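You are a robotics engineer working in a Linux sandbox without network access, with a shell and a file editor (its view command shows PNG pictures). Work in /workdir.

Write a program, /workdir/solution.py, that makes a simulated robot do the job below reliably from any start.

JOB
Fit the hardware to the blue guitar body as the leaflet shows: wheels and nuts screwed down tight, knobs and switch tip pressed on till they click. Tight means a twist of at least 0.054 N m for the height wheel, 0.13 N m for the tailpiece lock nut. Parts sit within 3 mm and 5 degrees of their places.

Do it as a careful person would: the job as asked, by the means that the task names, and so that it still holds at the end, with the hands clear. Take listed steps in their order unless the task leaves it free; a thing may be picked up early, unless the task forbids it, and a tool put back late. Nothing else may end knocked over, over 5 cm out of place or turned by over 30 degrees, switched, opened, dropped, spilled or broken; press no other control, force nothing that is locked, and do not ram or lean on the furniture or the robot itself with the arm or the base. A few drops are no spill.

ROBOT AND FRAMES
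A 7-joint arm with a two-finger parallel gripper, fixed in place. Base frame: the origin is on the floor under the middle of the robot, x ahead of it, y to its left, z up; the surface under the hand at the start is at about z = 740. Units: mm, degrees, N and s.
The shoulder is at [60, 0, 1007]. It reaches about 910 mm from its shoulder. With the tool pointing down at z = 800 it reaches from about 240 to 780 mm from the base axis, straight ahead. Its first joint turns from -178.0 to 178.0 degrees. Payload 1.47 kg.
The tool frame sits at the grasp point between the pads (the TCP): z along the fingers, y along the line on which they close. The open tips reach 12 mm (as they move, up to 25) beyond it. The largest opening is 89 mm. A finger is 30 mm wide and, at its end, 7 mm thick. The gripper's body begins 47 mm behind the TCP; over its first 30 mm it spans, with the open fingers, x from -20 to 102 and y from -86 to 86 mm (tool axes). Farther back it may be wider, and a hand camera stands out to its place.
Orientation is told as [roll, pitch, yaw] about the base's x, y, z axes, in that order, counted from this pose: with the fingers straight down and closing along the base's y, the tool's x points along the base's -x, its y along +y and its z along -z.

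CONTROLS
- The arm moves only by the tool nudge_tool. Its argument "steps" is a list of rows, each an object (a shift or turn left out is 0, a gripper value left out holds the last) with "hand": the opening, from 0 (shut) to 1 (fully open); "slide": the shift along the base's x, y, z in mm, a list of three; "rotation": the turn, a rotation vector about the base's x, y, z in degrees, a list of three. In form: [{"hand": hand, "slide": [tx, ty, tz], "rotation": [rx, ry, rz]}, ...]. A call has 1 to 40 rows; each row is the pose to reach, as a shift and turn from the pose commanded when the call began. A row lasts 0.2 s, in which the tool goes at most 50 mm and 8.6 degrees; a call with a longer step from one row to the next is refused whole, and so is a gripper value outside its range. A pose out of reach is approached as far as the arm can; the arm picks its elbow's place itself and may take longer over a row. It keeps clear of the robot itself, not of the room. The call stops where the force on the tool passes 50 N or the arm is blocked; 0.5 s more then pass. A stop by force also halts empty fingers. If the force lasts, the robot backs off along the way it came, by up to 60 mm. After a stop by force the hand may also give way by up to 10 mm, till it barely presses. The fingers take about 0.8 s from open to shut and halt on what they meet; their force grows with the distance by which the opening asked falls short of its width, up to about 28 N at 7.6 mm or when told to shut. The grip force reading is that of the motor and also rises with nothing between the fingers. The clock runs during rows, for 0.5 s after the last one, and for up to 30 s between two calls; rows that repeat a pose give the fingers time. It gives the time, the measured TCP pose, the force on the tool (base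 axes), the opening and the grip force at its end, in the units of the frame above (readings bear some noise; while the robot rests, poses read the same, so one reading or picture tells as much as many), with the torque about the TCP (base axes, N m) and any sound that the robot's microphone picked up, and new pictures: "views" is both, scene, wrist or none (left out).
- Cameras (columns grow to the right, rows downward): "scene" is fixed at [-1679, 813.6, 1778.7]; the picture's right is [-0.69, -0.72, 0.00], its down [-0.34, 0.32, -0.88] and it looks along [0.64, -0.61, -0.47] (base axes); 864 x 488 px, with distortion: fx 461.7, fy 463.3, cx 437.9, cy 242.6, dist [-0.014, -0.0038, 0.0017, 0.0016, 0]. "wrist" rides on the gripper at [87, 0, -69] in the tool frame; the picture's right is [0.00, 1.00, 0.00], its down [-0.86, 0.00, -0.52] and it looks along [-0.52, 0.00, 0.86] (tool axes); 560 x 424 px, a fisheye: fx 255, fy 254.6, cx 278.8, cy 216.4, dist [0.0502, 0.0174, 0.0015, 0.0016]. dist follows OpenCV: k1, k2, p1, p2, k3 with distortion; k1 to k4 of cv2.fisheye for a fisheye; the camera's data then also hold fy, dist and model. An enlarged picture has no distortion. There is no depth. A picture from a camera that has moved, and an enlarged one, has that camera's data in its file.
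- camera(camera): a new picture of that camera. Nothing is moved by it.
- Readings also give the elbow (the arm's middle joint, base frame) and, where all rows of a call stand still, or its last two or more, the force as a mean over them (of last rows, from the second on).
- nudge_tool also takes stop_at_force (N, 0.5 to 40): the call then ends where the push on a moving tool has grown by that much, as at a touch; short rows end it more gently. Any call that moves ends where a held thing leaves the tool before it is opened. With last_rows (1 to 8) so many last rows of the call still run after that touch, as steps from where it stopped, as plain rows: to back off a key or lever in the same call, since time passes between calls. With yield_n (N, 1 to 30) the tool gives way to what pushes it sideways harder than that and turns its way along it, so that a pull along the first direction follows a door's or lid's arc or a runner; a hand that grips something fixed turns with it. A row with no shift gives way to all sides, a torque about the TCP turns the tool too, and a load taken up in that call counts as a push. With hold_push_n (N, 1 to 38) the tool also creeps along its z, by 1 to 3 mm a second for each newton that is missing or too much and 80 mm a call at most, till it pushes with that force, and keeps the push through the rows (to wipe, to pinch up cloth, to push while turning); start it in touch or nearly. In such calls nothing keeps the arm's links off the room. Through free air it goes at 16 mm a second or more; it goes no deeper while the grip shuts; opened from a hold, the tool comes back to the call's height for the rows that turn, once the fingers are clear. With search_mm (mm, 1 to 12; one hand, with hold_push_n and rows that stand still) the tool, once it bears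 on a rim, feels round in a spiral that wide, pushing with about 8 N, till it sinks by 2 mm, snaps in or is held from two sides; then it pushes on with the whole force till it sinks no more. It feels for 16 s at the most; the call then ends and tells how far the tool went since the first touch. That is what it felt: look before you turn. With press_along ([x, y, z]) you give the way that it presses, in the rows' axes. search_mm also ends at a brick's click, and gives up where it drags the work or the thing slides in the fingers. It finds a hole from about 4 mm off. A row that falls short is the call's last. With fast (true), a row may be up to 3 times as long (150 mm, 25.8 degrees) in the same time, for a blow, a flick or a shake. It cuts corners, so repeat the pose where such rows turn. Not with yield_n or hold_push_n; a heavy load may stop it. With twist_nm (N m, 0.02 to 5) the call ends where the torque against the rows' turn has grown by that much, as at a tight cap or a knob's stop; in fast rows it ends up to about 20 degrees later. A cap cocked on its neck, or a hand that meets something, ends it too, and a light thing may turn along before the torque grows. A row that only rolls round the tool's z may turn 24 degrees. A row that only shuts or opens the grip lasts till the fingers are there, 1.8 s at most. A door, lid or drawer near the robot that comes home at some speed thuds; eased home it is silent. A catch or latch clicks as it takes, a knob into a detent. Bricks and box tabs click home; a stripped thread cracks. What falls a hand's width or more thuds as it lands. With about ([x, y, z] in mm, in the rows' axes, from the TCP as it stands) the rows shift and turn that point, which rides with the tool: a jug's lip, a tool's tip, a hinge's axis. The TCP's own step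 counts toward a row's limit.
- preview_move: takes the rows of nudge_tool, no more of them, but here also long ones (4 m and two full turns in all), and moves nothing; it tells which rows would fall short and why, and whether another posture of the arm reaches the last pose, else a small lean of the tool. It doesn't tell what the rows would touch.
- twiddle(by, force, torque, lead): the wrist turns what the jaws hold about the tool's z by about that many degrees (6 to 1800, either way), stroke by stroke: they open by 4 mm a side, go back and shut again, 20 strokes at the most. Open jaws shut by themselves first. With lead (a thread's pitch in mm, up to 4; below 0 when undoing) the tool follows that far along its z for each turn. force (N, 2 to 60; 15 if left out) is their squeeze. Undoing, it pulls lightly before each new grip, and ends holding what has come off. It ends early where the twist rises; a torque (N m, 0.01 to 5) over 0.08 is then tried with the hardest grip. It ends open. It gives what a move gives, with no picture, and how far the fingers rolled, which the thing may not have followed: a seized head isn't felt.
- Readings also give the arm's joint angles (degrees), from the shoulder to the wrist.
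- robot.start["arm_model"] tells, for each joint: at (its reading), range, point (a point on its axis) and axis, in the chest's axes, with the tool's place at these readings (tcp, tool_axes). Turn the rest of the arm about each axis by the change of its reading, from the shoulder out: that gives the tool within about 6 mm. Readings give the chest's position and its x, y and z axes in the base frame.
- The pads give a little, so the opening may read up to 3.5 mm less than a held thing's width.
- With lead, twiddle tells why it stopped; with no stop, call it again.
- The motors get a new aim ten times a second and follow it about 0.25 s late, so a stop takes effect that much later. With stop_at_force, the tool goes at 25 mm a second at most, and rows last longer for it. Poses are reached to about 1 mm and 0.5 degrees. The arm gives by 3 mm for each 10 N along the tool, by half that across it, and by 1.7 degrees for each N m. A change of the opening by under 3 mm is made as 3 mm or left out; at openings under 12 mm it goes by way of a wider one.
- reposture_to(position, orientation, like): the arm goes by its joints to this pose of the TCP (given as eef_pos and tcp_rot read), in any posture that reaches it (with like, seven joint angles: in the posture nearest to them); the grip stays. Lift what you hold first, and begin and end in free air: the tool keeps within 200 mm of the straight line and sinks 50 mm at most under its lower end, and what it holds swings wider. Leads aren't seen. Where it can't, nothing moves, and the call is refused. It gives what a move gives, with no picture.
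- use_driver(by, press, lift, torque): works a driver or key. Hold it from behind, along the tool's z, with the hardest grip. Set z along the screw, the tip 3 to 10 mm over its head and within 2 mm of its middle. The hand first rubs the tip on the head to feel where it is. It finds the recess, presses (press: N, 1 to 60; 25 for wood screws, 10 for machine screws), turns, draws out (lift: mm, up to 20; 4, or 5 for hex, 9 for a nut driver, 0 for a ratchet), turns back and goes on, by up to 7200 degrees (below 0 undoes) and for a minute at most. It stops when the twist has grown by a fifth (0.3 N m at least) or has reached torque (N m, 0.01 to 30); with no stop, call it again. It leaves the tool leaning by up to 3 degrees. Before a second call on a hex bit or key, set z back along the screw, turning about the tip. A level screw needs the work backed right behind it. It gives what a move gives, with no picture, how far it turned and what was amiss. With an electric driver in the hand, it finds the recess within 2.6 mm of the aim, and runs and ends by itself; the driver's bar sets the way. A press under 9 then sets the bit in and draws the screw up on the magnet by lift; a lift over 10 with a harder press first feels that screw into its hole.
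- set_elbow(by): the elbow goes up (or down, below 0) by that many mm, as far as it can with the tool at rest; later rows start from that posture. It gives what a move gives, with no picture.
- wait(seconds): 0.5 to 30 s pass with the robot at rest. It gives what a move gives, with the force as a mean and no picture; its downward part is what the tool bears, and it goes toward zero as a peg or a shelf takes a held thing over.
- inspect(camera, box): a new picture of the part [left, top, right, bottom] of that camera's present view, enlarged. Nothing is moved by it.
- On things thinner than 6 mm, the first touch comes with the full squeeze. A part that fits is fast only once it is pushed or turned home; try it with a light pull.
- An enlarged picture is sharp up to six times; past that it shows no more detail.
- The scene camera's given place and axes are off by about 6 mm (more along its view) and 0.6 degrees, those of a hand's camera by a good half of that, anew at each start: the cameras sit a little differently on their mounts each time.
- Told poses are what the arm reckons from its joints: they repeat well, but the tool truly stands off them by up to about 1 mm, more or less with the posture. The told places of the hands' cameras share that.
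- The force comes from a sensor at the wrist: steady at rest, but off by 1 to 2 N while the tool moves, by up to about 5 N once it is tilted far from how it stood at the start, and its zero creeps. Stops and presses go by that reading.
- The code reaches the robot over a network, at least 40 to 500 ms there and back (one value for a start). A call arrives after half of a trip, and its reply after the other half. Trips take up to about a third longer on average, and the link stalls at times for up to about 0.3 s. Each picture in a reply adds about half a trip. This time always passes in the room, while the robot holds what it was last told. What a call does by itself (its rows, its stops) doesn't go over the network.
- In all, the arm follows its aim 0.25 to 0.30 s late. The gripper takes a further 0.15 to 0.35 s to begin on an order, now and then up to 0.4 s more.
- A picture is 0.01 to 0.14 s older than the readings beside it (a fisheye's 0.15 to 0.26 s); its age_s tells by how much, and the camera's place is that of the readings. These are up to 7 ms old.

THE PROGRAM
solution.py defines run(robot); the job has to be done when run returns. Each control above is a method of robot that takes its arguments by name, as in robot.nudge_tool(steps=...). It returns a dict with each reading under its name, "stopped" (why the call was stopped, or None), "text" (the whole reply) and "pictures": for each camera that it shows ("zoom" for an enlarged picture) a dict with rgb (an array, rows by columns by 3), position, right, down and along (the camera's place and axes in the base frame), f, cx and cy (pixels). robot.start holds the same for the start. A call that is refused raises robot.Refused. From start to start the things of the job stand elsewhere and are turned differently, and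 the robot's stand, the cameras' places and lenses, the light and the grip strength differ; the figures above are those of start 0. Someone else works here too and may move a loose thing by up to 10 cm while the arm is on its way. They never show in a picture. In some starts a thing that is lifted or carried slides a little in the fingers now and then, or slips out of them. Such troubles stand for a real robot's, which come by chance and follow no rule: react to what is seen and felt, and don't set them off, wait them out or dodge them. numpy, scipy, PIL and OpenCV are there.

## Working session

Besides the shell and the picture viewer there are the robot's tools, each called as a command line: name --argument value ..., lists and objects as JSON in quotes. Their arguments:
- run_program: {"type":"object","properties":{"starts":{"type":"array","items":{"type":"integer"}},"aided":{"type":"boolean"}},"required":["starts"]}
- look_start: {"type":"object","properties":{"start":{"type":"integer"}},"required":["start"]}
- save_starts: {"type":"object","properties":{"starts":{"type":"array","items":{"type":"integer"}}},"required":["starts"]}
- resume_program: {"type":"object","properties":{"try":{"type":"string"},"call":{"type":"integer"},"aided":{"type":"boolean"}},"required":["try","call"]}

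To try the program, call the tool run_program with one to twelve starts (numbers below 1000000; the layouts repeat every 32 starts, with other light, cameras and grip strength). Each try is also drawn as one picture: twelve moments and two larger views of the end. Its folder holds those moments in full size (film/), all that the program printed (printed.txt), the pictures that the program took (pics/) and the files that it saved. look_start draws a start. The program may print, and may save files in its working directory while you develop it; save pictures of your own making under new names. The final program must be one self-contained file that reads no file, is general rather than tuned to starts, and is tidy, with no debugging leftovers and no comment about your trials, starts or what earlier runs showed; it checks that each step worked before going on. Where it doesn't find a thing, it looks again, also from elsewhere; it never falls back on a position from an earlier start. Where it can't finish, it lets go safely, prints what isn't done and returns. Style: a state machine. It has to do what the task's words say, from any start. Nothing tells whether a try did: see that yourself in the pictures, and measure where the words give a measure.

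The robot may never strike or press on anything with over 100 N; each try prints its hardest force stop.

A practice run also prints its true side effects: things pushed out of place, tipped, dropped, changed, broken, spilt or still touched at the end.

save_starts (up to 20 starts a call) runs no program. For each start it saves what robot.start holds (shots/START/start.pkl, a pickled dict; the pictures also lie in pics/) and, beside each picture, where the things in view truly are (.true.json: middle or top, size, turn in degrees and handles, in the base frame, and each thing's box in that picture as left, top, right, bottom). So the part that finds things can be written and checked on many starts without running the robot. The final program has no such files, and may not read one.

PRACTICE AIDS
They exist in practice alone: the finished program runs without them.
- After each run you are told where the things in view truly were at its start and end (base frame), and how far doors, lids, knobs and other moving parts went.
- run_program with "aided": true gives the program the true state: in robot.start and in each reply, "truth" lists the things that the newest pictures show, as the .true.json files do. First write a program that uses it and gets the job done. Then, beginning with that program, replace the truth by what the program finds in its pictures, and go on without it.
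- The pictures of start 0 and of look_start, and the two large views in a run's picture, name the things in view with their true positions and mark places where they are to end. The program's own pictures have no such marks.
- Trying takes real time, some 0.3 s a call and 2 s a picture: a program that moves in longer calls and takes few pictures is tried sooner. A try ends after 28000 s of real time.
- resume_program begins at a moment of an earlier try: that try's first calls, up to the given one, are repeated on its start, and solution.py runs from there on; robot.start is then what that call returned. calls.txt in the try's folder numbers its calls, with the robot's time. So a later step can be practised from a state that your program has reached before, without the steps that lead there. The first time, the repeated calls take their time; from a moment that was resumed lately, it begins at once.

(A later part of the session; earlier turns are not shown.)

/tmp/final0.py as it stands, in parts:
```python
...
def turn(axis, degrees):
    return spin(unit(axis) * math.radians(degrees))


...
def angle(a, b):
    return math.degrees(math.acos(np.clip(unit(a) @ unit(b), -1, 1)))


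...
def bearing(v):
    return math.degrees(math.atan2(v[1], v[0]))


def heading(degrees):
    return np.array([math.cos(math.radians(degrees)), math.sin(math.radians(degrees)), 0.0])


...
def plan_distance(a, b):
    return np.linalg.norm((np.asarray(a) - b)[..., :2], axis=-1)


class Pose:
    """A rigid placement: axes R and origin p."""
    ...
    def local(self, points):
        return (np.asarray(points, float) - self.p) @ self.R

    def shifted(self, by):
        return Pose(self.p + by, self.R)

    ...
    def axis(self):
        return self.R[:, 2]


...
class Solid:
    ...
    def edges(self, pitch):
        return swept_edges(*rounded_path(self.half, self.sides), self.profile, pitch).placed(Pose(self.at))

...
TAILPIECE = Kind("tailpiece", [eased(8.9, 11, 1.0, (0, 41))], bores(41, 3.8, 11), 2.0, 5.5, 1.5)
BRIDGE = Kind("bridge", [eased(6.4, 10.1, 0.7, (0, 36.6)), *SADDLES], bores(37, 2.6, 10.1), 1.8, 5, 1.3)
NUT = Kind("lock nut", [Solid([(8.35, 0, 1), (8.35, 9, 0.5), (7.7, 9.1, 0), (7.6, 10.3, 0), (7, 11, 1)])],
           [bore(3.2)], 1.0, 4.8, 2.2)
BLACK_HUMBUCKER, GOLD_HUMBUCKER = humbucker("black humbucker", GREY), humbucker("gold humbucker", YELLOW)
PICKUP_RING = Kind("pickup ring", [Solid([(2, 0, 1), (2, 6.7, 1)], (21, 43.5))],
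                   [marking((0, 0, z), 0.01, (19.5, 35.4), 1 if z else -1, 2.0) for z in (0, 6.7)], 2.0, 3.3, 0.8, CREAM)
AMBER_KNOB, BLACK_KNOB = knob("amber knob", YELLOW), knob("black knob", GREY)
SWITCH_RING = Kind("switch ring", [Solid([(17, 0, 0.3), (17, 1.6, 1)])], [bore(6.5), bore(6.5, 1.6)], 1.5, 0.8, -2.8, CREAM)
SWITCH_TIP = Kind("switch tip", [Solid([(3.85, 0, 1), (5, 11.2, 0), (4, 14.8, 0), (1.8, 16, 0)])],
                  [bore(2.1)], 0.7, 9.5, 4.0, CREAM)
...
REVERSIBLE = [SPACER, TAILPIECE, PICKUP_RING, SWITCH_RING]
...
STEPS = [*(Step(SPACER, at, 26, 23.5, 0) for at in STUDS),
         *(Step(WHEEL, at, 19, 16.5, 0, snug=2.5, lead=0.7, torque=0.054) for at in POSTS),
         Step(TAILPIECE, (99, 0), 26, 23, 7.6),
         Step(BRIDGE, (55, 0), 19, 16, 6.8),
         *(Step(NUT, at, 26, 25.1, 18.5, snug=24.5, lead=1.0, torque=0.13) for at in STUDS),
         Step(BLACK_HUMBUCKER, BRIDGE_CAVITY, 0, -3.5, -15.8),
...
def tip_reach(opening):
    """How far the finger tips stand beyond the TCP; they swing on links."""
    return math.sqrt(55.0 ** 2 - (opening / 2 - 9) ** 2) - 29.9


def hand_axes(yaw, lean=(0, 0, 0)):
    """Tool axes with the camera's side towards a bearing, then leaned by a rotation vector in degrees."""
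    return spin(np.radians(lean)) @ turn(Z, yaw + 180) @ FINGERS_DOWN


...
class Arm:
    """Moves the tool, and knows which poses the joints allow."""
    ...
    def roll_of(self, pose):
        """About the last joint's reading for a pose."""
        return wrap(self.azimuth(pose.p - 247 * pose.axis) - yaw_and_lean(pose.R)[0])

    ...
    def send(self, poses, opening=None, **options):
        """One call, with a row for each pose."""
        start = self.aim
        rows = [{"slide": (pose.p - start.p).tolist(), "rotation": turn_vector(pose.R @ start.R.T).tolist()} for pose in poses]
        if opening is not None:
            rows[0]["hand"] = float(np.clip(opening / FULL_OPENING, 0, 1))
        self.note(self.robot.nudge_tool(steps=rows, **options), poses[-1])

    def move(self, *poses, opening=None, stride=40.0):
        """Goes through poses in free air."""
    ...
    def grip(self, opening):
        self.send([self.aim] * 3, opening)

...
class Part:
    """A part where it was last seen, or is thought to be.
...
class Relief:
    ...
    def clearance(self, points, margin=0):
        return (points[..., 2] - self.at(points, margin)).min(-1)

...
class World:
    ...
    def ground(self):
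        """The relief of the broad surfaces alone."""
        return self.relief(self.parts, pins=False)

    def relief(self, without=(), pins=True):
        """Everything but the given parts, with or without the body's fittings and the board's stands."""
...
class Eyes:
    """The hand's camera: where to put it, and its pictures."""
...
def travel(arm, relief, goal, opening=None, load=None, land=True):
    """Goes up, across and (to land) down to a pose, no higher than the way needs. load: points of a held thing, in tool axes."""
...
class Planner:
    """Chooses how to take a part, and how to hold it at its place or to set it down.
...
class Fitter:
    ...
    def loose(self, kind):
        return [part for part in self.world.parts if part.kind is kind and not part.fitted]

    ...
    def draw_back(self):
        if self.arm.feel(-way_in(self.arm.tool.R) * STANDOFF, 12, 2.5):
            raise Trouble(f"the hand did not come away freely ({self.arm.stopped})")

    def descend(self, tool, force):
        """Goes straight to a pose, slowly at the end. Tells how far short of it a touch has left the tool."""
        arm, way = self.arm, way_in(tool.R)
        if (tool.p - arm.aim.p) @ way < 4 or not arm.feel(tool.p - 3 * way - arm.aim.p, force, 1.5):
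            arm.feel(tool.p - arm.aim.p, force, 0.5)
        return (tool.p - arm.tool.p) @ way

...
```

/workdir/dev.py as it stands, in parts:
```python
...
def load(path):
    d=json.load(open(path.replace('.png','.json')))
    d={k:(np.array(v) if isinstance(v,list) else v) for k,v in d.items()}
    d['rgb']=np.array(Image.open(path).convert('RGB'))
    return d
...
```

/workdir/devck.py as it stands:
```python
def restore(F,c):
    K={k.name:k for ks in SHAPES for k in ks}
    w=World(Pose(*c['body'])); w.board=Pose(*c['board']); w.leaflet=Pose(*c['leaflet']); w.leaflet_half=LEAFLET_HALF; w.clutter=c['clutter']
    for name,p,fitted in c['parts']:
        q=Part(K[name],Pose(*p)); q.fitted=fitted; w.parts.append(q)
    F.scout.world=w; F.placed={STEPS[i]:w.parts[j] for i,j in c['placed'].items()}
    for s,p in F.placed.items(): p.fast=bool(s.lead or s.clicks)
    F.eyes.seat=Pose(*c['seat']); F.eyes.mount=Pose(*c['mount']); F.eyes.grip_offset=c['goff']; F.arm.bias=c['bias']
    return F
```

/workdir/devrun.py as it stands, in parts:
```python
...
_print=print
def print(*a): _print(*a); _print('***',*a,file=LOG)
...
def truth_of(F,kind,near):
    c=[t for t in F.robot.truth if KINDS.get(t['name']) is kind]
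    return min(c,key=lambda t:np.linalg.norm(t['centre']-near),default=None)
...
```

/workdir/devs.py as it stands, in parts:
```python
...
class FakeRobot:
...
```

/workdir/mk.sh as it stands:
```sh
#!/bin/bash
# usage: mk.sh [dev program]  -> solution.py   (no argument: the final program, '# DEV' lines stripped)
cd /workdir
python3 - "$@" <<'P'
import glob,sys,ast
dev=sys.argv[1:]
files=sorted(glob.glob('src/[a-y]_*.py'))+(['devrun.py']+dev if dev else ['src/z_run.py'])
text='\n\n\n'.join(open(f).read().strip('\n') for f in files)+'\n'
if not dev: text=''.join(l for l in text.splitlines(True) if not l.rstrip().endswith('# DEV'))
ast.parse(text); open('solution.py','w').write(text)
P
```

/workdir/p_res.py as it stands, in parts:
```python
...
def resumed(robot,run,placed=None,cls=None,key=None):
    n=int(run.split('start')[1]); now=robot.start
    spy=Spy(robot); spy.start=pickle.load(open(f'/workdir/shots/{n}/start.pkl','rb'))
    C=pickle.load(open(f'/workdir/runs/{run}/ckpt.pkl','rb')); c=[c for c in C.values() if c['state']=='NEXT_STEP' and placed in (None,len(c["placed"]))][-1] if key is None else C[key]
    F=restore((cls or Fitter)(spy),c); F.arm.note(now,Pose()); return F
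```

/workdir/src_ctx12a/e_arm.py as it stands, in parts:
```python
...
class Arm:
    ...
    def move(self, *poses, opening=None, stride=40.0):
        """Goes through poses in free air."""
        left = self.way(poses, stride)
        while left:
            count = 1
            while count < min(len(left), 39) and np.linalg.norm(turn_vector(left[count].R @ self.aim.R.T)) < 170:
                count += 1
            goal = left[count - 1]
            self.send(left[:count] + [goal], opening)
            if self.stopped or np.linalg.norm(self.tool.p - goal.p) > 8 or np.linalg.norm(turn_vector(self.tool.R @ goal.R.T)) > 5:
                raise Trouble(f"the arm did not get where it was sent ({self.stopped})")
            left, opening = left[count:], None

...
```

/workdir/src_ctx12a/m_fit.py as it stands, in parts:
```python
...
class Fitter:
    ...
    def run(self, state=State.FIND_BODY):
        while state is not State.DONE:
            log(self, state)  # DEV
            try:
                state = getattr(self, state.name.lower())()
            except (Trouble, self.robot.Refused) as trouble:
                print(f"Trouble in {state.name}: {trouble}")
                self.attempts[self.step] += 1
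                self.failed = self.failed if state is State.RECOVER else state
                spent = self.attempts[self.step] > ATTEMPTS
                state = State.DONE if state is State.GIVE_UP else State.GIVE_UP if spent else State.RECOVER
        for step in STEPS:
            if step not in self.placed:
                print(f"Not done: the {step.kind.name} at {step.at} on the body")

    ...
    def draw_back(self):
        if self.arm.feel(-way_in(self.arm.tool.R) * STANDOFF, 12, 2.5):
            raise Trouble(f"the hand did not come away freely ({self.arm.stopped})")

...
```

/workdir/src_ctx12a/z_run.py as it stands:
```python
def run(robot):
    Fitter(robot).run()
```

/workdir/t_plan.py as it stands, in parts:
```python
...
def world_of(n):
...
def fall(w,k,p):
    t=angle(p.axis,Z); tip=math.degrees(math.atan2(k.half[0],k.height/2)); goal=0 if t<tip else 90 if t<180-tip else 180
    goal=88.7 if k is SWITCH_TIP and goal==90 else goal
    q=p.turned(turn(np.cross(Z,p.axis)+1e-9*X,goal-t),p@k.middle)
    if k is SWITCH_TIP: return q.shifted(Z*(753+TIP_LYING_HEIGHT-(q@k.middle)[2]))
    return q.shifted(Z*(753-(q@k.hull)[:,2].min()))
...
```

View /workdir/runs/045_start51/film.png

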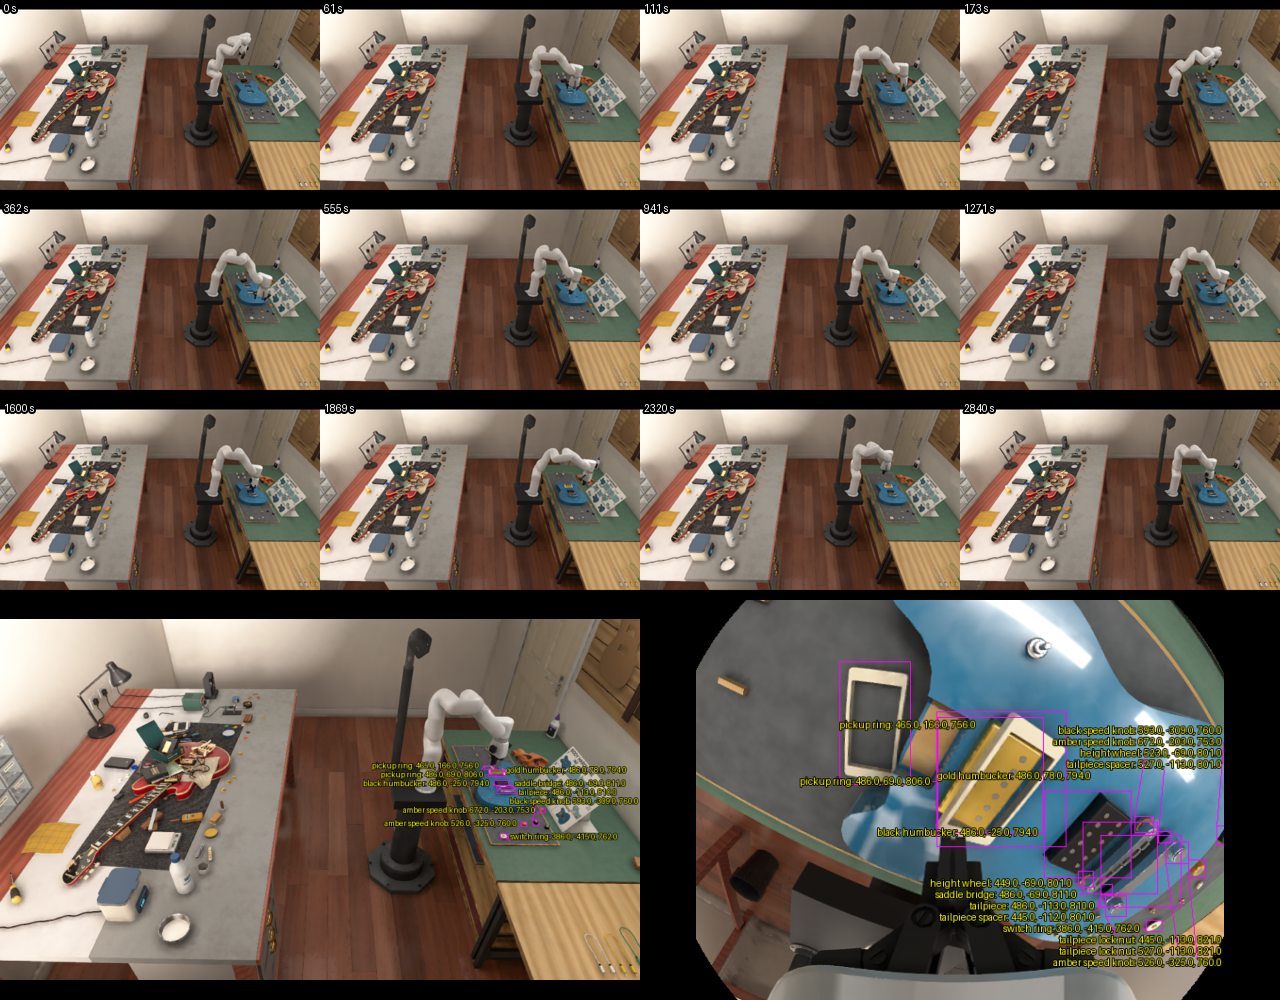

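```bash
cd /workdir && for s in 48 49 52 270; do echo "== $s"; ./lg2 045_start$s 330 | grep -A3 -F '***' | grep -v "^--" | sed 's/in hand.*place/ /; s/Trouble in //; s/the arm did not get where it was sent//; s/(stopped in row [0-9]*: the held thing left the tool)//; s/the hand did not come away freely//; s/stopped in row \([0-9]*\): the held thing left the tool/LEFT \1/' | cut -c1-210; done
```

```text
== 48
[187 527s] PICK spacer | bg [-0.14 0.19 -0. ] 0.86 93.60 | short -0.05 -0.05 gripped 12.90 of 13.00 F [0. 0. 0.2] lean 0.00 moved [0. 0. 0.] | !! 193 LEFT 9 |*** PICK:   |
[193 542s] RECOVER spacer | plan [275.6 -68.3 11.6] T0 true [ 1.4 0.1 -0.1] 0 | way 0 |
[201 555s] PICK spacer | bg [-0.23 0.5 -0. ] 0.86 93.60 | short -0.15 -0.15 gripped 12.90 of 13.00 F [-0.3 -0.2 0.1] lean 0.00 moved [0. 0. 0.] |
[207 571s] HOVER spacer | !! 208 LEFT 8 |*** HOVER:   |
[208 574s] RECOVER spacer |
[215 584s] SEARCH spacer | plan [330.5 -68.4 11.5] T0 true [ 1. -0. -0.1] 0 | way 0 |
[235 642s] PICK spacer | bg [-0.17 -0.12 -0. ] 0.88 94.50 | short -0.45 -0.45 gripped 12.90 of 13.00 F [-0.3 0. 0.1] lean 0.00 moved [0. 0. 0.] |
[422 1222s] PICK tailpiece | bg [0.12 0.03 0. ] 0.78 365.60 | short -0.01 -0.01 gripped 18.00 of 17.80 F [ 0.2 -0.3 0.3] lean 0.00 moved [0.6 1.2 0. ] | !! 428 LEFT 13 |*** PICK:   |
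[428 1238s] RECOVER tailpiece | plan [-221.1 -17. 5.7] T0 true [ 2. 0.3 -0.8] 180 | way 0 |
[435 1251s] PICK tailpiece | bg [ 0.03 -0.05 0. ] 0.78 364.80 | short -0.01 -0.01 gripped 18.00 of 17.80 F [-0.7 -0.9 0.2] lean 0.00 moved [0. 0. 0.] |
[441 1269s] HOVER tailpiece |   [-0. -0.14 -0. ] 0.63 100.00 | poke (0, 0) off [-0. 0.39] touch 22.28 [-0.6 -0.3 -0.6] | lowered 7.78 room 15.50 [-0.7 -0.2 2.9] |
[868 2469s] HOVER switch tip | !! 869 LEFT 5 |*** HOVER:   |
[869 2470s] RECOVER switch tip |
[875 2480s] SEARCH switch tip | plan [357.7 47.8 4.5] T89 | way 0 |
[883 2495s] PICK switch tip | bg [0.62 0.98 0. ] 0.88 49.00 | short 1.79 -0.71 ground -0.70 True | gripped 9.60 of 10.00 F [-3.1 1.4 3.4] lean 55.00 moved [0.1 0.1 0. ] |
== 49
[537 1592s] HOVER pickup ring | !! 538 LEFT 10 |*** HOVER:   |
[538 1594s] RECOVER pickup ring | plan [-233.6 -0.3 3.5] T0 true [ 0.5 -0.4 -0.5] 0 | way 0 |
[546 1604s] PICK pickup ring | bg [-0.22 0.23 0.01] 0.80 500.00 | short -0.09 -0.09 gripped 45.60 of 46.00 F [-0.3 0.7 -0.1] lean 0.00 moved [0. 0. 0.] |
[554 1628s] HOVER pickup ring |   [0.48 0.19 0. ] 0.69 278.60 | poke (0, 0) off [-0.12 0.11] touch 5.80 [ 0.1 0.4 -0.2] | lowered 5.80 room 0.00 [ 0.1 0.4 -0.2] |
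[687 1904s] PICK black knob | bg [-0.47 -0.2 0. ] 0.87 179.66 | short -0.19 -0.19 gripped 24.00 of 25.00 F [0. 1.1 0.5] lean 0.00 moved [0. 0. 0.] | !! 693 LEFT 9 |*** PICK:   |
[693 1920s] RECOVER black knob | plan [251.3 172.3 6.9] T0 | way 0 |
[701 1932s] PICK black knob | bg [-0.39 0.53 0. ] 0.90 177.84 | short -0.09 -0.09 gripped 23.60 of 25.00 F [-0.2 0.1 0.2] lean 0.00 moved [ 0. -0.1 0. ] |
[707 1946s] HOVER black knob |   [-0.03 -0.12 -0. ] 0.80 53.00 | poke (0, 0) off [-0.45 0.08] touch 8.00 [0.5 0.2 0.2] | lowered 3.20 room 6.00 [-0.7 -0.1 2.6] |
[768 2076s] HOVER switch tip | !! 769 LEFT 10 |*** HOVER:   |
[769 2079s] RECOVER switch tip |
[776 2089s] SEARCH switch tip | plan [396.7 -50.9 4.6] T89 | way 0 |
[785 2101s] PICK switch tip | bg [-0. 1.04 0. ] 0.89 48.30 | short 1.59 -0.91 ground -0.97 True | gripped 9.60 of 10.00 F [-0.5 -0.1 1.1] lean 55.00 moved [0. 0. 0.] |
== 52
[272 731s] HOVER height wheel | !! 273 LEFT 8 |*** HOVER:   |
[273 734s] RECOVER height wheel | plan [237.8 -93.4 3.3] T180 true [-0.4 -0.1 -0.2] 180 | way 2 |
[279 740s] PICK height wheel | bg [-0.67 -0.74 -0. ] 0.75 113.00 | short 1.42 -1.08 ground -0.74 True | gripped 16.80 of 17.70 F [ 0.8 -0.6 0.8] lean 60.00 moved [-0.1 -0.1 0.1] |
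[286 763s] RESTAGE height wheel | set down short -0.18 lean 24.00 T 96.10 [365.05 51.61 29.98] | plan [348.1 41.6 7.9] T89 true [-0.3 -0.5 0.1] 90 | way 2 |
[379 1053s] PICK bridge | bg [0.17 0.02 0. ] 0.68 497.52 | short -0.55 -0.55 gripped 12.80 of 12.80 F [-0.1 -0.4 0.2] lean 0.00 moved [ 0. -0.1 0.7] | !! 386 LEFT 8 |*** PICK:   |
[386 1074s] RECOVER bridge | plan [-401.8 -169.9 6.9] T0 true [-0.8 0.2 0.5] 0 | way 0 |
[398 1092s] PICK bridge | bg [-0.24 -0.08 0. ] 0.66 495.72 | short 0.65 -0.45 gripped 12.80 of 12.80 F [-0.3 -0.5 0.2] lean 0.00 moved [-0.1 0. 0. ] |
[406 1111s] HOVER bridge |   [ 0.23 -0.18 0. ] 0.87 73.50 | poke (0, 0) off [-0.18 0.45] touch 15.92 [-0.3 -0.1 0.1] | lowered 7.02 room 10.00 [ 0.4 -0.6 4.2] |
[430 1163s] HOVER lock nut | !! 431 LEFT 7 |*** HOVER:   |
[431 1165s] RECOVER lock nut |
[438 1176s] SEARCH lock nut | plan [263.3 -4. 5.4] T0 true [-0.5 -0.4 -0.3] 0 | way 0 |
[452 1220s] PICK lock nut | bg [-0.07 -0.41 0. ] 0.77 161.50 | short -0.30 -0.30 gripped 16.80 of 16.70 F [-0.7 -0.1 0.6] lean 0.00 moved [0. 0. 0.] |
[532 1652s] PICK black humbucker | bg [-0.3 -0.59 0.01] 0.92 552.40 | short -0.40 -0.40 gripped 70.10 of 69.90 F [-0.1 -0.1 1.2] lean 0.00 moved [ 0.4 -0.3 0.3] | !! 538 LEFT 7 |*** PICK:   |
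[538 1670s] RECOVER black humbucker | plan [-305.1 141.9 13.2] T0 true [-0.7 0.5 0.1] 0 | way 0 |
[547 1686s] PICK black humbucker | bg [-0.22 0.32 0. ] 0.88 611.20 | short 0.10 0.10 gripped 38.10 of 37.90 F [-0.2 -0.9 1.1] lean 0.00 moved [-0.1 0.1 0.1] |
[553 1705s] HOVER black humbucker |   [-0.37 0.13 -0. ] 0.69 34.00 | poke (0, 0) off [ 0.36 -0.22] touch -4.10 [-0.2 -0.8 -0.7] | lowered -14.20 room 10.00 [ 0.5 -1. 0. ] |
[663 1938s] HOVER amber knob | !! 664 LEFT 13 |*** HOVER:   |
[664 1942s] RECOVER amber knob | plan [151. -9. 50.9] T0 true [-0.8 -0.8 0.2] 0 | way 0 |
[671 1952s] PICK amber knob | bg [-0.51 -0.01 0. ] 0.90 178.36 | short 0.60 -0.80 gripped 24.30 of 25.00 F [ 0.3 -0.4 1.2] lean 0.00 moved [-0.1 0. 0. ] |
[678 1970s] HOVER amber knob |   [0.1 0.2 0. ] 0.75 53.00 | poke (0, 0) off [-0.33 -0.1 ] touch 10.97 [ 0.1 -0.6 1.7] push 7.27 [ 0.1 -0.8 0.9] | lowered 3.87 room 5.50 [ 0.3 -0.6 1.2] |
== 270
[229 524s] HOVER height wheel | !! 230 LEFT 14 |*** HOVER:   |
[230 528s] RECOVER height wheel |
[237 538s] SEARCH height wheel | plan [ 330.4 -125.5 11. ] T0 true [-0.9 -0.4 -0.4] 0 | way 0 |
[254 567s] PICK height wheel | bg [-0.05 0.11 0. ] 0.71 103.00 | short 0.39 0.39 gripped 18.00 of 17.70 F [-0.1 0.3 0.5] lean 0.00 moved [0. 0. 0.] |
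[391 1047s] PICK bridge | bg [-0.24 0.37 0. ] 0.67 494.28 | short 0.55 0.55 gripped 13.20 of 12.80 F [-0.7 0.9 1.1] lean 0.00 moved [0. 0.1 0. ] | !! 397 LEFT 10 |*** PICK:   |
[397 1062s] RECOVER bridge | plan [-243.8 -100. 7. ] T0 true [-0.2 0.3 0.3] 0 | way 0 |
[405 1076s] PICK bridge | bg [0.26 0.35 0. ] 0.70 494.28 | short 0.45 0.45 gripped 13.20 of 12.80 F [-0.7 0.7 1.2] lean 0.00 moved [0. 0.1 0.1] |
[411 1092s] HOVER bridge |   [ 0.06 -0.29 -0. ] 0.88 83.20 | poke (0, 0) off [-0.22 0.16] touch 14.90 [-0.7 0.3 0.6] | lowered 6.60 room 9.00 [-0.4 0.4 0.9] |
[433 1139s] HOVER lock nut | !! 434 LEFT 7 |*** HOVER:   |
[434 1141s] RECOVER lock nut |
[440 1148s] SEARCH lock nut | plan [286.4 62.6 5.1] T0 true [-0.1 -0.9 -0.5] 0 | way 0 |
[454 1194s] PICK lock nut | bg [-0.11 0.03 0. ] 0.69 162.50 | short -0.21 -0.21 gripped 15.60 of 16.70 F [-0.8 0.6 0.7] lean 0.00 moved [0. 0. 0.] |
[542 1511s] PICK lock nut | bg [-0.22 -0.07 0. ] 0.75 163.50 | short 0.09 0.09 gripped 15.60 of 16.70 F [-0.8 0.8 1. ] lean 0.00 moved [ 0. 0. -0.1] | !! 548 LEFT 11 |*** PICK:   |
[548 1535s] RECOVER lock nut | plan [-213.1 6.2 5.8] T0 true [-0.3 -0.2 -0.5] 0 | way 0 |
[556 1547s] PICK lock nut | bg [-0.35 -0.03 0. ] 0.69 163.50 | short 0.89 -0.21 gripped 16.80 of 16.70 F [-0.6 0.4 0.8] lean 0.00 moved [-0.1 0. -0.1] |
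[563 1563s] HOVER lock nut |   [-0.02 -0.07 -0. ] 0.74 39.10 | poke (0, 0) off [-0.2 -0.26] touch 25.28 [-0.4 0.7 0.9] push 24.08 [-1.2 0.9 5.1] | lowered 24.08 room 6.50 [-0.2 0.1 1.7] |
[841 2306s] HOVER black knob | !! 842 LEFT 4 |*** HOVER:   |
[842 2307s] RECOVER black knob |
[848 2314s] SEARCH black knob | plan [318.1 28.3 6.6] T0 true [-0.5 -0.2 -0. ] 0 | way 0 |
[856 2327s] PICK black knob | bg [-0.17 0.35 0. ] 0.89 177.84 | short -0.40 -0.40 gripped 24.80 of 25.00 F [-0.3 0.4 0.9] lean 0.00 moved [-0.1 0. 0. ] |
```

```bash
cd /workdir && cat t_mc.py; cat t_plan.py; cat p_res.py; cat x_205.py; cat devs.py
```

```text
from t_plan import *
import os
def rest_near_wall(w,k,rng,mode,side,along,gap):
    """side: 0 back,1 front,2 tail end,3 head end"""
    out=w.board.R@np.array([(0,1,0),(0,-1,0),(1,0,0),(-1,0,0)][side],float); t=np.cross(Z,out)
    e=w.board@np.array([(along,175,0),(along,-175,0),(450,along,0),(-450,along,0)][side],float)
    R=turn(Z,rng.uniform(0,360))
    if not k.round and rng.random()<.6: R=turn(Z,bearing(t)+90+rng.normal(0,6)+180*rng.integers(2))
    if mode=='side': R=R@turn(Y,88.7 if k is SWITCH_TIP else 90)
    if mode=='down': R=R@turn(Y,180)
    if mode=='lean': R=turn(t,rng.uniform(35,55) if k.round else rng.uniform(12,35))@R
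    p=Pose(e+out*70,R); p=p.shifted(Z*(w.bench-(p@k.hull)[:,2].min()))
    wall=np.array([e+t*a-Z*z for a in np.arange(-70,70,1.) for z in (0,3,6,9,12.5)])
    for i in range(400):
        if k.distance(p.local(wall)).min()<gap: break
        p=p.shifted(-out*.25)
    return p
def make(seed):
    cv2.setNumThreads(1); rng=np.random.default_rng(seed); n=int(rng.integers(16)); w=world_of(n)
    r=FakeRobot(n); arm=Arm(r); eyes=Eyes(r,arm)
    k=KK[rng.integers(len(KK))]; st=[s for s in STEPS if s.kind is k][0]
    for s in STEPS[:STEPS.index(st)]:
        c=[p for p in w.parts if p.kind is s.kind and not p.fitted]
        if c: c[0].pose=w.body@Pose((*s.at,s.home)); c[0].fitted=True
    c=[p for p in w.parts if p.kind is k and not p.fitted]
    if c: w.parts.remove(c[0])
    for _ in range(200):
        mode=rng.choice(['up','up','side','down','lean']) if k is not SWITCH_TIP else 'side'
        if k in (SPACER,TAILPIECE,PICKUP_RING) and mode=='down': mode='up'
        if k is SWITCH_TIP: side=rng.choice([1,2]); along=rng.uniform(366,450) if side==1 else rng.uniform(-170,60)
        elif k.round: side=rng.integers(2); along=rng.uniform(95,345)
        else: side=rng.choice([0,1,1,3]); along=rng.uniform(-450,-150) if side<2 else rng.uniform(-170,170)
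        gap=-.6 if mode=='lean' else rng.choice([-.7,0,1,3,8])
        p=Part(k,rest_near_wall(w,k,rng,mode,side,along,gap)); h=p.pose@k.hull
        if w.board.local(p.centre)[1]>-206 and w.board.local(p.centre)[1]<208 and all(np.linalg.norm(q.centre-p.centre)>k.radius+q.kind.radius+3 for q in w.parts) and w.leaflet.local(h)[:,1].max()<-3 or abs(w.leaflet.local(p.centre)[0])>240 and abs(w.board.local(p.centre)[1])<206 and all(np.linalg.norm(q.centre-p.centre)>k.radius+q.kind.radius+3 for q in w.parts): break
    w.parts.append(p); return n,w,arm,eyes,k,st,p,mode,gap
def case(seed):
    n,w,arm,eyes,k,st,p,mode,gap=make(seed); t=time.time()
    line=f'{seed} L{n} {k.name} {mode} gap{gap} {w.board.local(p.centre)[:2].round()} T{angle(p.pose.axis,Z):.0f} r{plan_distance(p.centre,arm.shoulder):.0f}:'; tags=[]
    for i in range(5):
        A,B=(Planner(arm,eyes,w,p,st,[],m) for m in (1,0))
        for j,f in enumerate([A.direct_grasp,A.topple,A.staging_grasp,A.shove,B.direct_grasp,B.staging_grasp,B.shove]):
            g=f()
            if g: break
        if not g: line+=' FAIL'; tags.append('FAIL'); break
        tags.append(str(j))
        if isinstance(g,Push):
            line+=f' PUSH{j} {(w.board.R.T@g.shift)[:2].round()} lean{angle(g.tool.axis,-Z):.0f}'
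            if j==1: break
            p.pose=p.pose.shifted(g.shift*[1,1,0]*.7); continue
        if g.direct: line+=f' D{j}'; break
        s=g.refuge; q=s@g.held
        line+=f' |{j} pick{angle(g.tool.axis,-Z):.0f} cz{g.tool.R[2,1]:.1f} w{g.width:.0f}/{g.opening:.0f} off{np.round(g.held@(Z*k.waist)-Z*tip_reach(g.width),1)[::2]} put{angle(s.axis,-Z):.0f} T{angle(q.axis,Z):.0f} drop{(q@k.hull)[:,2].min()-753:.1f}'
        p.pose=fall(w,k,q)
    else: tags.append('LOOP'); line+=' LOOP'
    return '-'.join(tags),line+f' {time.time()-t:.0f}s'
KK=[NUT,NUT,NUT,AMBER_KNOB,AMBER_KNOB,BLACK_KNOB,SWITCH_TIP,BRIDGE,TAILPIECE,GOLD_HUMBUCKER]
if os.environ.get('KK'): KK=eval(os.environ['KK'])
if __name__=='__main__':
    a,b=map(int,sys.argv[1:3])
    with Pool(2) as Q: R=Q.map(case,range(a,b),1)
    print(collections.Counter(t for t,_ in R))
    for t,l in R:
        if set(t)-set('02-') or len(sys.argv)>3: print(l)
from devs import *
import sys
from multiprocessing import Pool
def world_of(n):
    L=LAY[str(n)]; w=World(Pose([*L['board'][:2],797],turn(Z,L['board'][2]))@Pose((-1,0,0)))
    lf=[t for t in L['things'] if 'leaflet' in t[0]]
    w.leaflet=Pose([*lf[0][1][:2],740],turn(Z,lf[0][2]))@Pose([0,-96.5,0]) if lf else w.board@Pose((90,230,-13))
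    g=w.ground()
    for name,c,y,tl in L['things']:
        if name not in KINDS: continue
        k=KINDS[name]; c=np.array(c,float); loc=w.board.local(c); R=turn(Z,y)
        if tl>80: R=R@turn(Y,tl)
        elif tl>3:
            j=int(abs(abs(loc[1])-175)<abs(abs(loc[0])-450)); R=turn(np.cross(Z,w.board.R[:,j]*np.sign(loc[j])),tl)@R
        p=Pose(c-R@k.middle,R)
        if k not in (WHEEL,SPACER,PICKUP_RING,SWITCH_RING) and (tl<3 or tl>80): p=p.shifted(Z*(g.at(c)-(p@k.hull)[:,2].min()))
        elif tl<3: p=Pose([*p.p[:2],761],R)
        w.parts.append(Part(k,p))
    return w
def fall(w,k,p):
    t=angle(p.axis,Z); tip=math.degrees(math.atan2(k.half[0],k.height/2)); goal=0 if t<tip else 90 if t<180-tip else 180
    goal=88.7 if k is SWITCH_TIP and goal==90 else goal
    q=p.turned(turn(np.cross(Z,p.axis)+1e-9*X,goal-t),p@k.middle)
    if k is SWITCH_TIP: return q.shifted(Z*(753+TIP_LYING_HEIGHT-(q@k.middle)[2]))
    return q.shifted(Z*(753-(q@k.hull)[:,2].min()))
def one(n,w=None):
    cv2.setNumThreads(1)
    r=FakeRobot(n); arm=Arm(r); eyes=Eyes(r,arm); w=w or world_of(n); out=[]
    for st in STEPS:
        c=[p for p in w.parts if p.kind is st.kind and not p.fitted]
        if not c: continue
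        p=c[0]; line=''; t=time.time(); line0=f'{n} {st.kind.name} T{angle(p.pose.axis,Z):.0f} r{plan_distance(p.centre,arm.shoulder):.0f}'
        for i in range(4):
            P=Planner(arm,eyes,w,p,st,[],1); g=P.direct_grasp(p)
            if g:
                if st.kind is SWITCH_TIP or line: line+=f' DIRECT lean{angle(g.tool.axis,-Z):.0f} off{np.round(g.held@(Z*p.kind.waist)-Z*tip_reach(g.width),1)[::2]}'
                break
            sh=P.topple()
            if sh: line+=f" TOPPLE{w.board.R.T@sh[1]}"; break
            g=P.staging_grasp()
            if not g:
                sh=P.shove(); line+=' FAIL' if not sh else f' SHOVE{w.board.R.T@sh[1]} lean{angle(sh[0].axis,-Z):.0f}'; break
            s=P.staging_pose(g); q=s@g.held
            line+=f' | pick{angle(g.tool.axis,-Z):.0f} cz{g.tool.R[2,1]:.1f} w{g.width:.0f}/{g.opening:.0f} off{np.round(g.held@(Z*p.kind.waist)-Z*tip_reach(g.width),1)[::2]} put{angle(s.axis,-Z):.0f} T{angle(q.axis,Z):.0f} drop{(q@p.kind.hull)[:,2].min()-753:.1f}'
            p.pose=fall(w,p.kind,q)
        else: line+=' LOOP'
        if line: out.append(line0+line+f' {time.time()-t:.0f}s')
        p.pose=w.body@Pose((*st.at,st.home)); p.fitted=True
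    return out
if __name__=='__main__':
    with Pool(2) as Q:
        for r in Q.map(one,[int(a) for a in sys.argv[1:]] or range(16)): print('\n'.join(r))
exec(open('/workdir/devck.py').read())
def resumed(robot,run,placed=None,cls=None,key=None):
    n=int(run.split('start')[1]); now=robot.start
    spy=Spy(robot); spy.start=pickle.load(open(f'/workdir/shots/{n}/start.pkl','rb'))
    C=pickle.load(open(f'/workdir/runs/{run}/ckpt.pkl','rb')); c=[c for c in C.values() if c['state']=='NEXT_STEP' and placed in (None,len(c["placed"]))][-1] if key is None else C[key]
    F=restore((cls or Fitter)(spy),c); F.arm.note(now,Pose()); return F
def run(robot):
    F=resumed(robot,'038_start205',9); F.run(State.NEXT_STEP)
# dev: load all sources
from dev import *
import glob as _g, time, re
for _f in sorted(_g.glob('/workdir/src/[a-y]_*.py')): exec(compile(open(_f).read(),_f,'exec'))
exec(open('/workdir/devv.py').read().split('\n',2)[2])
exec([l for l in open('/workdir/devrun.py') if l.startswith('KINDS')][0])
np.set_printoptions(precision=2,suppress=True,linewidth=200)
LAY=json.load(open('/workdir/layouts.json'))
class FakeRobot:
    def __init__(s,n): s.start=pickle.load(open(f'/workdir/shots/{n}/start.pkl','rb'))
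def tool_of(s): return Pose(s['eef'],Rotation.from_euler('xyz',s['rpy'],degrees=True).as_matrix()@FINGERS_DOWN)
SEAT=Pose([86.6,0,-68.6],np.array([[0,1,0],[-.8563,0,-.5165],[-.5165,0,.8563]]).T)
def V(s,mount=None): return View(s,SEAT,mount or Pose(),s['width'])
exec(open('/workdir/devck.py').read())
def note(*a,end='\n'): print(*a,end=end)
def offline(run,placed):
    C=pickle.load(open(f'/workdir/runs/{run}/ckpt.pkl','rb')); c=[c for c in C.values() if c['state']=='NEXT_STEP' and len(c['placed'])==placed][-1]
    F=restore(Fitter(FakeRobot(int(run.split('start')[1])%32)),c); F.step=STEPS[placed]; F.part=F.loose(F.step.kind)[0]
    return F
def replay(run,which=0):
    """Fitter at checkpoint number `which`, and a function call numbers -> views"""
    C=pickle.load(open(f'/workdir/runs/{run}/ckpt.pkl','rb')); F=restore(Fitter(FakeRobot(int(run.split('start')[1])%32)),list(C.values())[which]); d=data(run)
    F.world.board=Pose(*list(C.values())[-1]['board'])
    if not F.world.parts: F.world.parts=[Part(kind,F.world.board@Pose((*at,STAND_HEIGHT))) for at,kind,_ in STANDS if kind]
    return F,lambda lo,hi=None:[View(s,F.eyes.seat,F.eyes.mount,s['width']) for s in d['shots'] if lo<=s['call']<=(hi or lo) and s['cam']=='zoom']
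```

```bash
cd /workdir && nproc && sed -i 's/else w.board@Pose((90,230,-13))/else w.board@Pose((90,230,-13)); w.leaflet_half=LEAFLET_HALF/; ' t_plan.py && sed -i 's/^    g=w.ground()$/    w.leaflet_half=LEAFLET_HALF; g=w.ground()/' t_plan.py && cat > t_mc2.py <<'E'
from t_plan import *
import os
def make(seed):
    cv2.setNumThreads(1); rng=np.random.default_rng(seed); n=int(rng.integers(16)); w=world_of(n)
    r=FakeRobot(n); arm=Arm(r); eyes=Eyes(r,arm)
    sts=[s for s in STEPS if not KK or s.kind in KK]; st=sts[rng.integers(len(sts))]; k=st.kind
    for s in STEPS[:STEPS.index(st)]:
        c=[p for p in w.parts if p.kind is s.kind and not p.fitted]
        if c: c[0].pose=w.body@Pose((*s.at,s.home)); c[0].fitted=True
    c=[p for p in w.parts if p.kind is k and not p.fitted]
    src=c[0].centre if c else w.board@(300,0,0)
    if c: w.parts.remove(c[0])
    rel=w.relief(); gr=w.ground(); dst=w.body@(*st.at,0)
    mode=rng.choice(['up','up','up','side','down']) if k is not SWITCH_TIP else 'side'
    if k in REVERSIBLE and mode=='down' or k in (SWITCH_RING,PICKUP_RING): mode='up'
    R=turn(Z,rng.uniform(0,360))
    if not k.round and rng.random()<.5: R=w.board.R@turn(Z,rng.normal(0,12)+180*rng.integers(2))
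    if mode=='side': R=R@turn(Y,88.7 if k is SWITCH_TIP else 90)
    if mode=='down': R=R@turn(Y,180)
    at=src+(dst-src)*rng.uniform(0,1)+rng.normal(0,15,3)
    pts=np.vstack([k.edges.point,k.middle]); best=None
    for d in np.r_[0,np.arange(1,70,1.)]:
        for a in rng.permutation(np.arange(0,360,20)) if d else [0]:
            c=at+heading(a)*d; p=Pose(c-R@k.middle,R); p=p.shifted(Z*(gr.at(c)-(p@k.hull)[:,2].min()))
            if rel.clearance(p@pts)>-.3 and rel.clearance(p@k.hull)>-.3: best=p; break
        if best: break
    p=Part(k,best or p); w.parts.append(p); return n,w,arm,eyes,k,st,p,mode,d
def case(seed):
    n,w,arm,eyes,k,st,p,mode,gap=make(seed); t=time.time()
    line=f'{seed} L{n} {k.name} {mode} moved{gap} {w.board.local(p.centre).round()} yaw{bearing(w.board.R.T@p.pose.R[:,1]):.0f} r{plan_distance(p.centre,arm.shoulder):.0f}:'; tags=[]
    for i in range(5):
        A,B=(Planner(arm,eyes,w,p,st,[],m) for m in (1,0))
        for j,f in enumerate([A.direct_grasp,A.topple,A.staging_grasp,A.shove,B.direct_grasp,B.staging_grasp,B.shove]+([A.drag,B.drag] if hasattr(A,'drag') else [])):
            g=f()
            if g: break
        if not g: line+=' FAIL'; tags.append('FAIL'); break
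        tags.append(str(j))
        if isinstance(g,Push):
            line+=f' PUSH{j} {(w.board.R.T@g.shift)[:2].round()} lean{angle(g.tool.axis,-Z):.0f}'
            if j==1: break
            p.pose=p.pose.shifted(g.shift*[1,1,0]*.7); continue
        if g.direct: line+=f' D{j}'; break
        s=g.refuge; q=s@g.held
        line+=f' |{j} pick{angle(g.tool.axis,-Z):.0f} cz{g.tool.R[2,1]:.1f} w{g.width:.0f}/{g.opening:.0f} put{angle(s.axis,-Z):.0f} T{angle(q.axis,Z):.0f}'
        p.pose=fall(w,k,q)
    else: tags.append('LOOP'); line+=' LOOP'
    return '-'.join(tags),line+f' {time.time()-t:.0f}s'
KK=eval(os.environ.get('KK','[]'))
if __name__=='__main__':
    seeds=range(*map(int,sys.argv[1:3])) if sys.argv[1]!='s' else list(map(int,sys.argv[2:]))
    with Pool(2) as Q: R=Q.map(case,seeds,1)
    print(collections.Counter(t for t,_ in R))
    for t,l in R:
        if set(t)-set('02-'): print(l)
E
export OMP_NUM_THREADS=1 OPENBLAS_NUM_THREADS=1; time timeout 500 ./py t_mc2.py 0 240
```

```text
2
Counter({'0': 127, '2-0': 46, '2-2-0': 35, '3-0': 12, 'FAIL': 8, '3-2-2-0': 1, '2-1': 1, '3-2-0': 1, '3-6-3-FAIL': 1, '3-3-3-3-2-LOOP': 1, '4': 1, '3-3-0': 1, '3-3-3-3-0': 1, '2-2-2-0': 1, '5-0': 1, '3-3-3-3-3-LOOP': 1, '3-3-2-0': 1})
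0 L13 pickup ring up moved10.0 [-136.   21.   47.] yaw84 r561: PUSH3 [-29.  -7.] lean15 D0 1s
7 L15 pickup ring up moved2.0 [-137.   15.   47.] yaw-95 r570: PUSH3 [-29.  -8.] lean0 D0 1s
24 L6 bridge side moved5.0 [-187.   31.    6.] yaw-18 r488: PUSH3 [  1. -30.] lean0 |2 pick10 cz-0.0 w13/22 put6 T84 |2 pick10 cz0.2 w86/89 put60 T30 D0 3s
30 L1 tailpiece side moved1.0 [ 32. -17.  53.] yaw168 r527: |2 pick0 cz0.0 w11/20 put6 T84 PUSH1 [-18. -13.] lean0 1s
43 L8 pickup ring up moved16.0 [-194.    9.    3.] yaw142 r503: FAIL 1s
45 L14 pickup ring up moved0.0 [-201.    4.    3.] yaw95 r451: PUSH3 [-17.  25.] lean30 |2 pick0 cz0.0 w46/51 put0 T0 D0 1s
52 L15 pickup ring up moved38.0 [-137.    1.   47.] yaw-86 r556: PUSH3 [-27. -12.] lean0 D0 1s
59 L12 pickup ring up moved52.0 [-271.  -10.    3.] yaw-101 r420: PUSH3 [ 17. -25.] lean0 D0 0s
62 L7 pickup ring up moved40.0 [-41. -28.  47.] yaw-101 r416: PUSH3 [-26.  15.] lean30 PUSH6 [30.  5.] lean15 PUSH3 [-5. 30.] lean30 FAIL 2s
63 L7 pickup ring up moved52.0 [-339.   76.    3.] yaw-154 r609: PUSH3 [-22.  21.] lean0 D0 0s
67 L12 lock nut up moved9.0 [234.   6.   6.] yaw5 r485: FAIL 4s
74 L3 switch ring up moved53.0 [80. 60. 45.] yaw64 r495: FAIL 1s
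86 L15 pickup ring up moved3.0 [-139.    7.   47.] yaw80 r563: PUSH3 [-30.  -5.] lean0 D0 1s
87 L9 pickup ring up moved56.0 [-272.   22.    3.] yaw-98 r573: PUSH3 [ 26. -14.] lean0 D0 0s
89 L13 pickup ring up moved8.0 [-41.   9.  47.] yaw-79 r536: FAIL 1s
92 L7 pickup ring up moved10.0 [-47. -11.  47.] yaw85 r434: PUSH3 [-27.  13.] lean30 PUSH3 [-29.  -8.] lean0 PUSH3 [17. 25.] lean30 PUSH3 [-29.  -8.] lean0 |2 pick0 cz0.0 w46/55 put0 T0 LOOP 2s
107 L1 pickup ring up moved0.0 [-198.    0.    3.] yaw-44 r589: D4 0s
121 L4 pickup ring up moved10.0 [-199.   12.    3.] yaw72 r521: PUSH3 [-24.  19.] lean0 D0 0s
128 L11 pickup ring up moved0.0 [-207.   12.    3.] yaw108 r413: PUSH3 [-19.  24.] lean30 PUSH3 [-30.   1.] lean0 D0 1s
131 L7 pickup ring up moved46.0 [-140.  -27.   47.] yaw-66 r433: PUSH3 [-30.  -2.] lean0 D0 1s
145 L8 pickup ring up moved13.0 [-135.    6.   47.] yaw89 r478: PUSH3 [-28. -10.] lean0 D0 1s
154 L4 pickup ring up moved69.0 [-319.  -43.    3.] yaw-84 r514: PUSH3 [27. 13.] lean0 PUSH3 [27. 13.] lean0 PUSH3 [27. 13.] lean0 PUSH3 [19. 23.] lean0 D0 1s
171 L12 spacer side moved8.0 [262. -47.   7.] yaw15 r464: |5 pick50 cz0.0 w13/24 put12 T28 D0 3s
173 L13 spacer side moved0.0 [218. -74.   7.] yaw-79 r508: FAIL 4s
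192 L13 pickup ring up moved13.0 [-184.   -7.    3.] yaw-70 r546: FAIL 1s
200 L0 pickup ring up moved0.0 [-184.  -19.    3.] yaw-78 r474: FAIL 1s
213 L2 pickup ring up moved0.0 [-138.   31.   47.] yaw-89 r585: PUSH3 [-22.  21.] lean30 D0 1s
225 L13 pickup ring up moved14.0 [-48.  -9.  47.] yaw88 r518: PUSH3 [-28.  11.] lean30 PUSH3 [-29.  -9.] lean0 PUSH3 [-28.  11.] lean0 PUSH3 [-28.  11.] lean30 PUSH3 [-29.  -9.] lean0 LOOP 3s
232 L10 pickup ring up moved56.0 [-276.  -44.    3.] yaw-114 r492: PUSH3 [28. 11.] lean0 D0 1s
233 L1 spacer up moved1.0 [214. -49.   4.] yaw175 r528: FAIL 3s
238 L10 lock nut up moved2.0 [ 196. -115.    6.] yaw163 r350: PUSH3 [15. 26.] lean15 PUSH3 [15. 26.] lean15 |2 pick0 cz0.0 w17/26 put0 T0 D0 5s
real	1m21.548s
user	2m34.959s
sys	0m1.122s
```

save_starts --starts '[51]'

```text
shots/51: start.pkl, pics/000_scene.true.json, pics/000_wrist.true.json
```

```bash
cd /workdir && cat > t_k.py <<'E'
import pickle,sys
C=pickle.load(open(f'/workdir/runs/{sys.argv[1]}/ckpt.pkl','rb'))
print([(k,c['state'][:1],len(c['placed'])) for k,c in C.items()])
E
./py t_k.py 045_start51; grep found runs/045_start51/log.txt; cat > t_d.py <<'E'
from t_mc2 import *
for s in (67,173,233,74):
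    n,w,arm,eyes,k,st,p,mode,gap=make(s)
    print(s,k.name,w.board.local(p.centre).round(),[(q.kind.name,w.board.local(q.centre).round()[:2].tolist()) for q in w.parts if q is not p and plan_distance(q.centre,p.centre)<75])
E
./py t_d.py
```

```text
[(38, 'S', 0), (151, 'N', 0), (188, 'N', 1), (220, 'N', 2), (265, 'N', 3), (311, 'N', 4), (335, 'N', 5), (359, 'N', 6), (400, 'N', 7), (442, 'N', 8), (465, 'N', 9), (490, 'N', 10)]
  found gold humbucker [-444.   124.3   12.9] T0
  found black knob [294.6 107.1   7.1] T0
  found bridge [-435.4 -100.8    6.5] T0
  found amber knob [310.5  40.3   7.1] T0
  found tailpiece [-338.6 -161.6    5.4] T0
  found black humbucker [-250.5    5.4   13. ] T0
  found black knob [330.3 152.    7.1] T0
  found lock nut [240.3  -8.1   5.6] T0
  found amber knob [188.9 185.4   0.5] T44
  found lock nut [260.6  58.    5.6] T0
  found switch tip [387.8  21.9   4.9] T89
67 lock nut [234.   6.   6.] [('amber knob', [267.0, -29.0]), ('black knob', [250.0, 19.0])]
173 spacer [218. -74.   7.] [('lock nut', [239.0, -81.0])]
233 spacer [214. -49.   4.] []
74 switch ring [80. 60. 45.] [('bridge', [54.0, -0.0]), ('tailpiece', [98.0, -0.0]), ('spacer', [98.0, 41.0]), ('height wheel', [54.0, 37.0]), ('lock nut', [98.0, 41.0])]
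```

```bash
cd /workdir && cat > x_drag.py <<'E'
def run(robot):
    F=resumed(robot,'045_start51',0); arm,w=F.arm,F.world
    def true(p):
        F.robot.camera(camera='wrist'); t=truth_of(F,p.kind,p.centre); return t and (w.board.local(t['centre']).round(1).tolist(),t['tilt'],t['yaw'])
    for kind,way,push,aside in ((NUT,(0,-1,0),3,0),(NUT,(0,1,0),6,12),(BLACK_KNOB,(1,0,0),3,0),(TAILPIECE,(0,1,0),3,0),(BLACK_HUMBUCKER,(0,1,0),4,0),(BRIDGE,(1,0,0),4,0)):
        p=[q for q in F.loose(kind) if q.pose.axis[2]>.99][-1 if aside else 0]; way=w.board.R@np.array(way,float)
        top=p.pose@(Z*kind.height)
        tool=min((Pose(top+Z*tip_reach(0)+way*aside,hand_axes(bearing(way)+a)) for a in (0,180)),key=lambda t:abs(arm.roll_of(t)))
        travel(arm,w.relief(),tool.shifted(Z*32),0)
        t0=true(p)
        short=F.descend(tool.shifted(-Z*3),2)
        f0=arm.force.copy(); p0=arm.tool.p
        arm.send([arm.aim.shifted(way*d) for d in np.arange(1,21)*1.0],hold_push_n=push)
        f1=arm.force.copy(); p1=arm.tool.p
        F.draw_back(); arm.grip(88)
        arm.move(arm.aim.shifted(Z*40))
        _print(kind.name,t0,'short',round(short,1),f0,f1,w.board.R.T@(p1-p0),true(p))
E
./mk.sh p_res.py x_drag.py
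```

```text
(no output)
```

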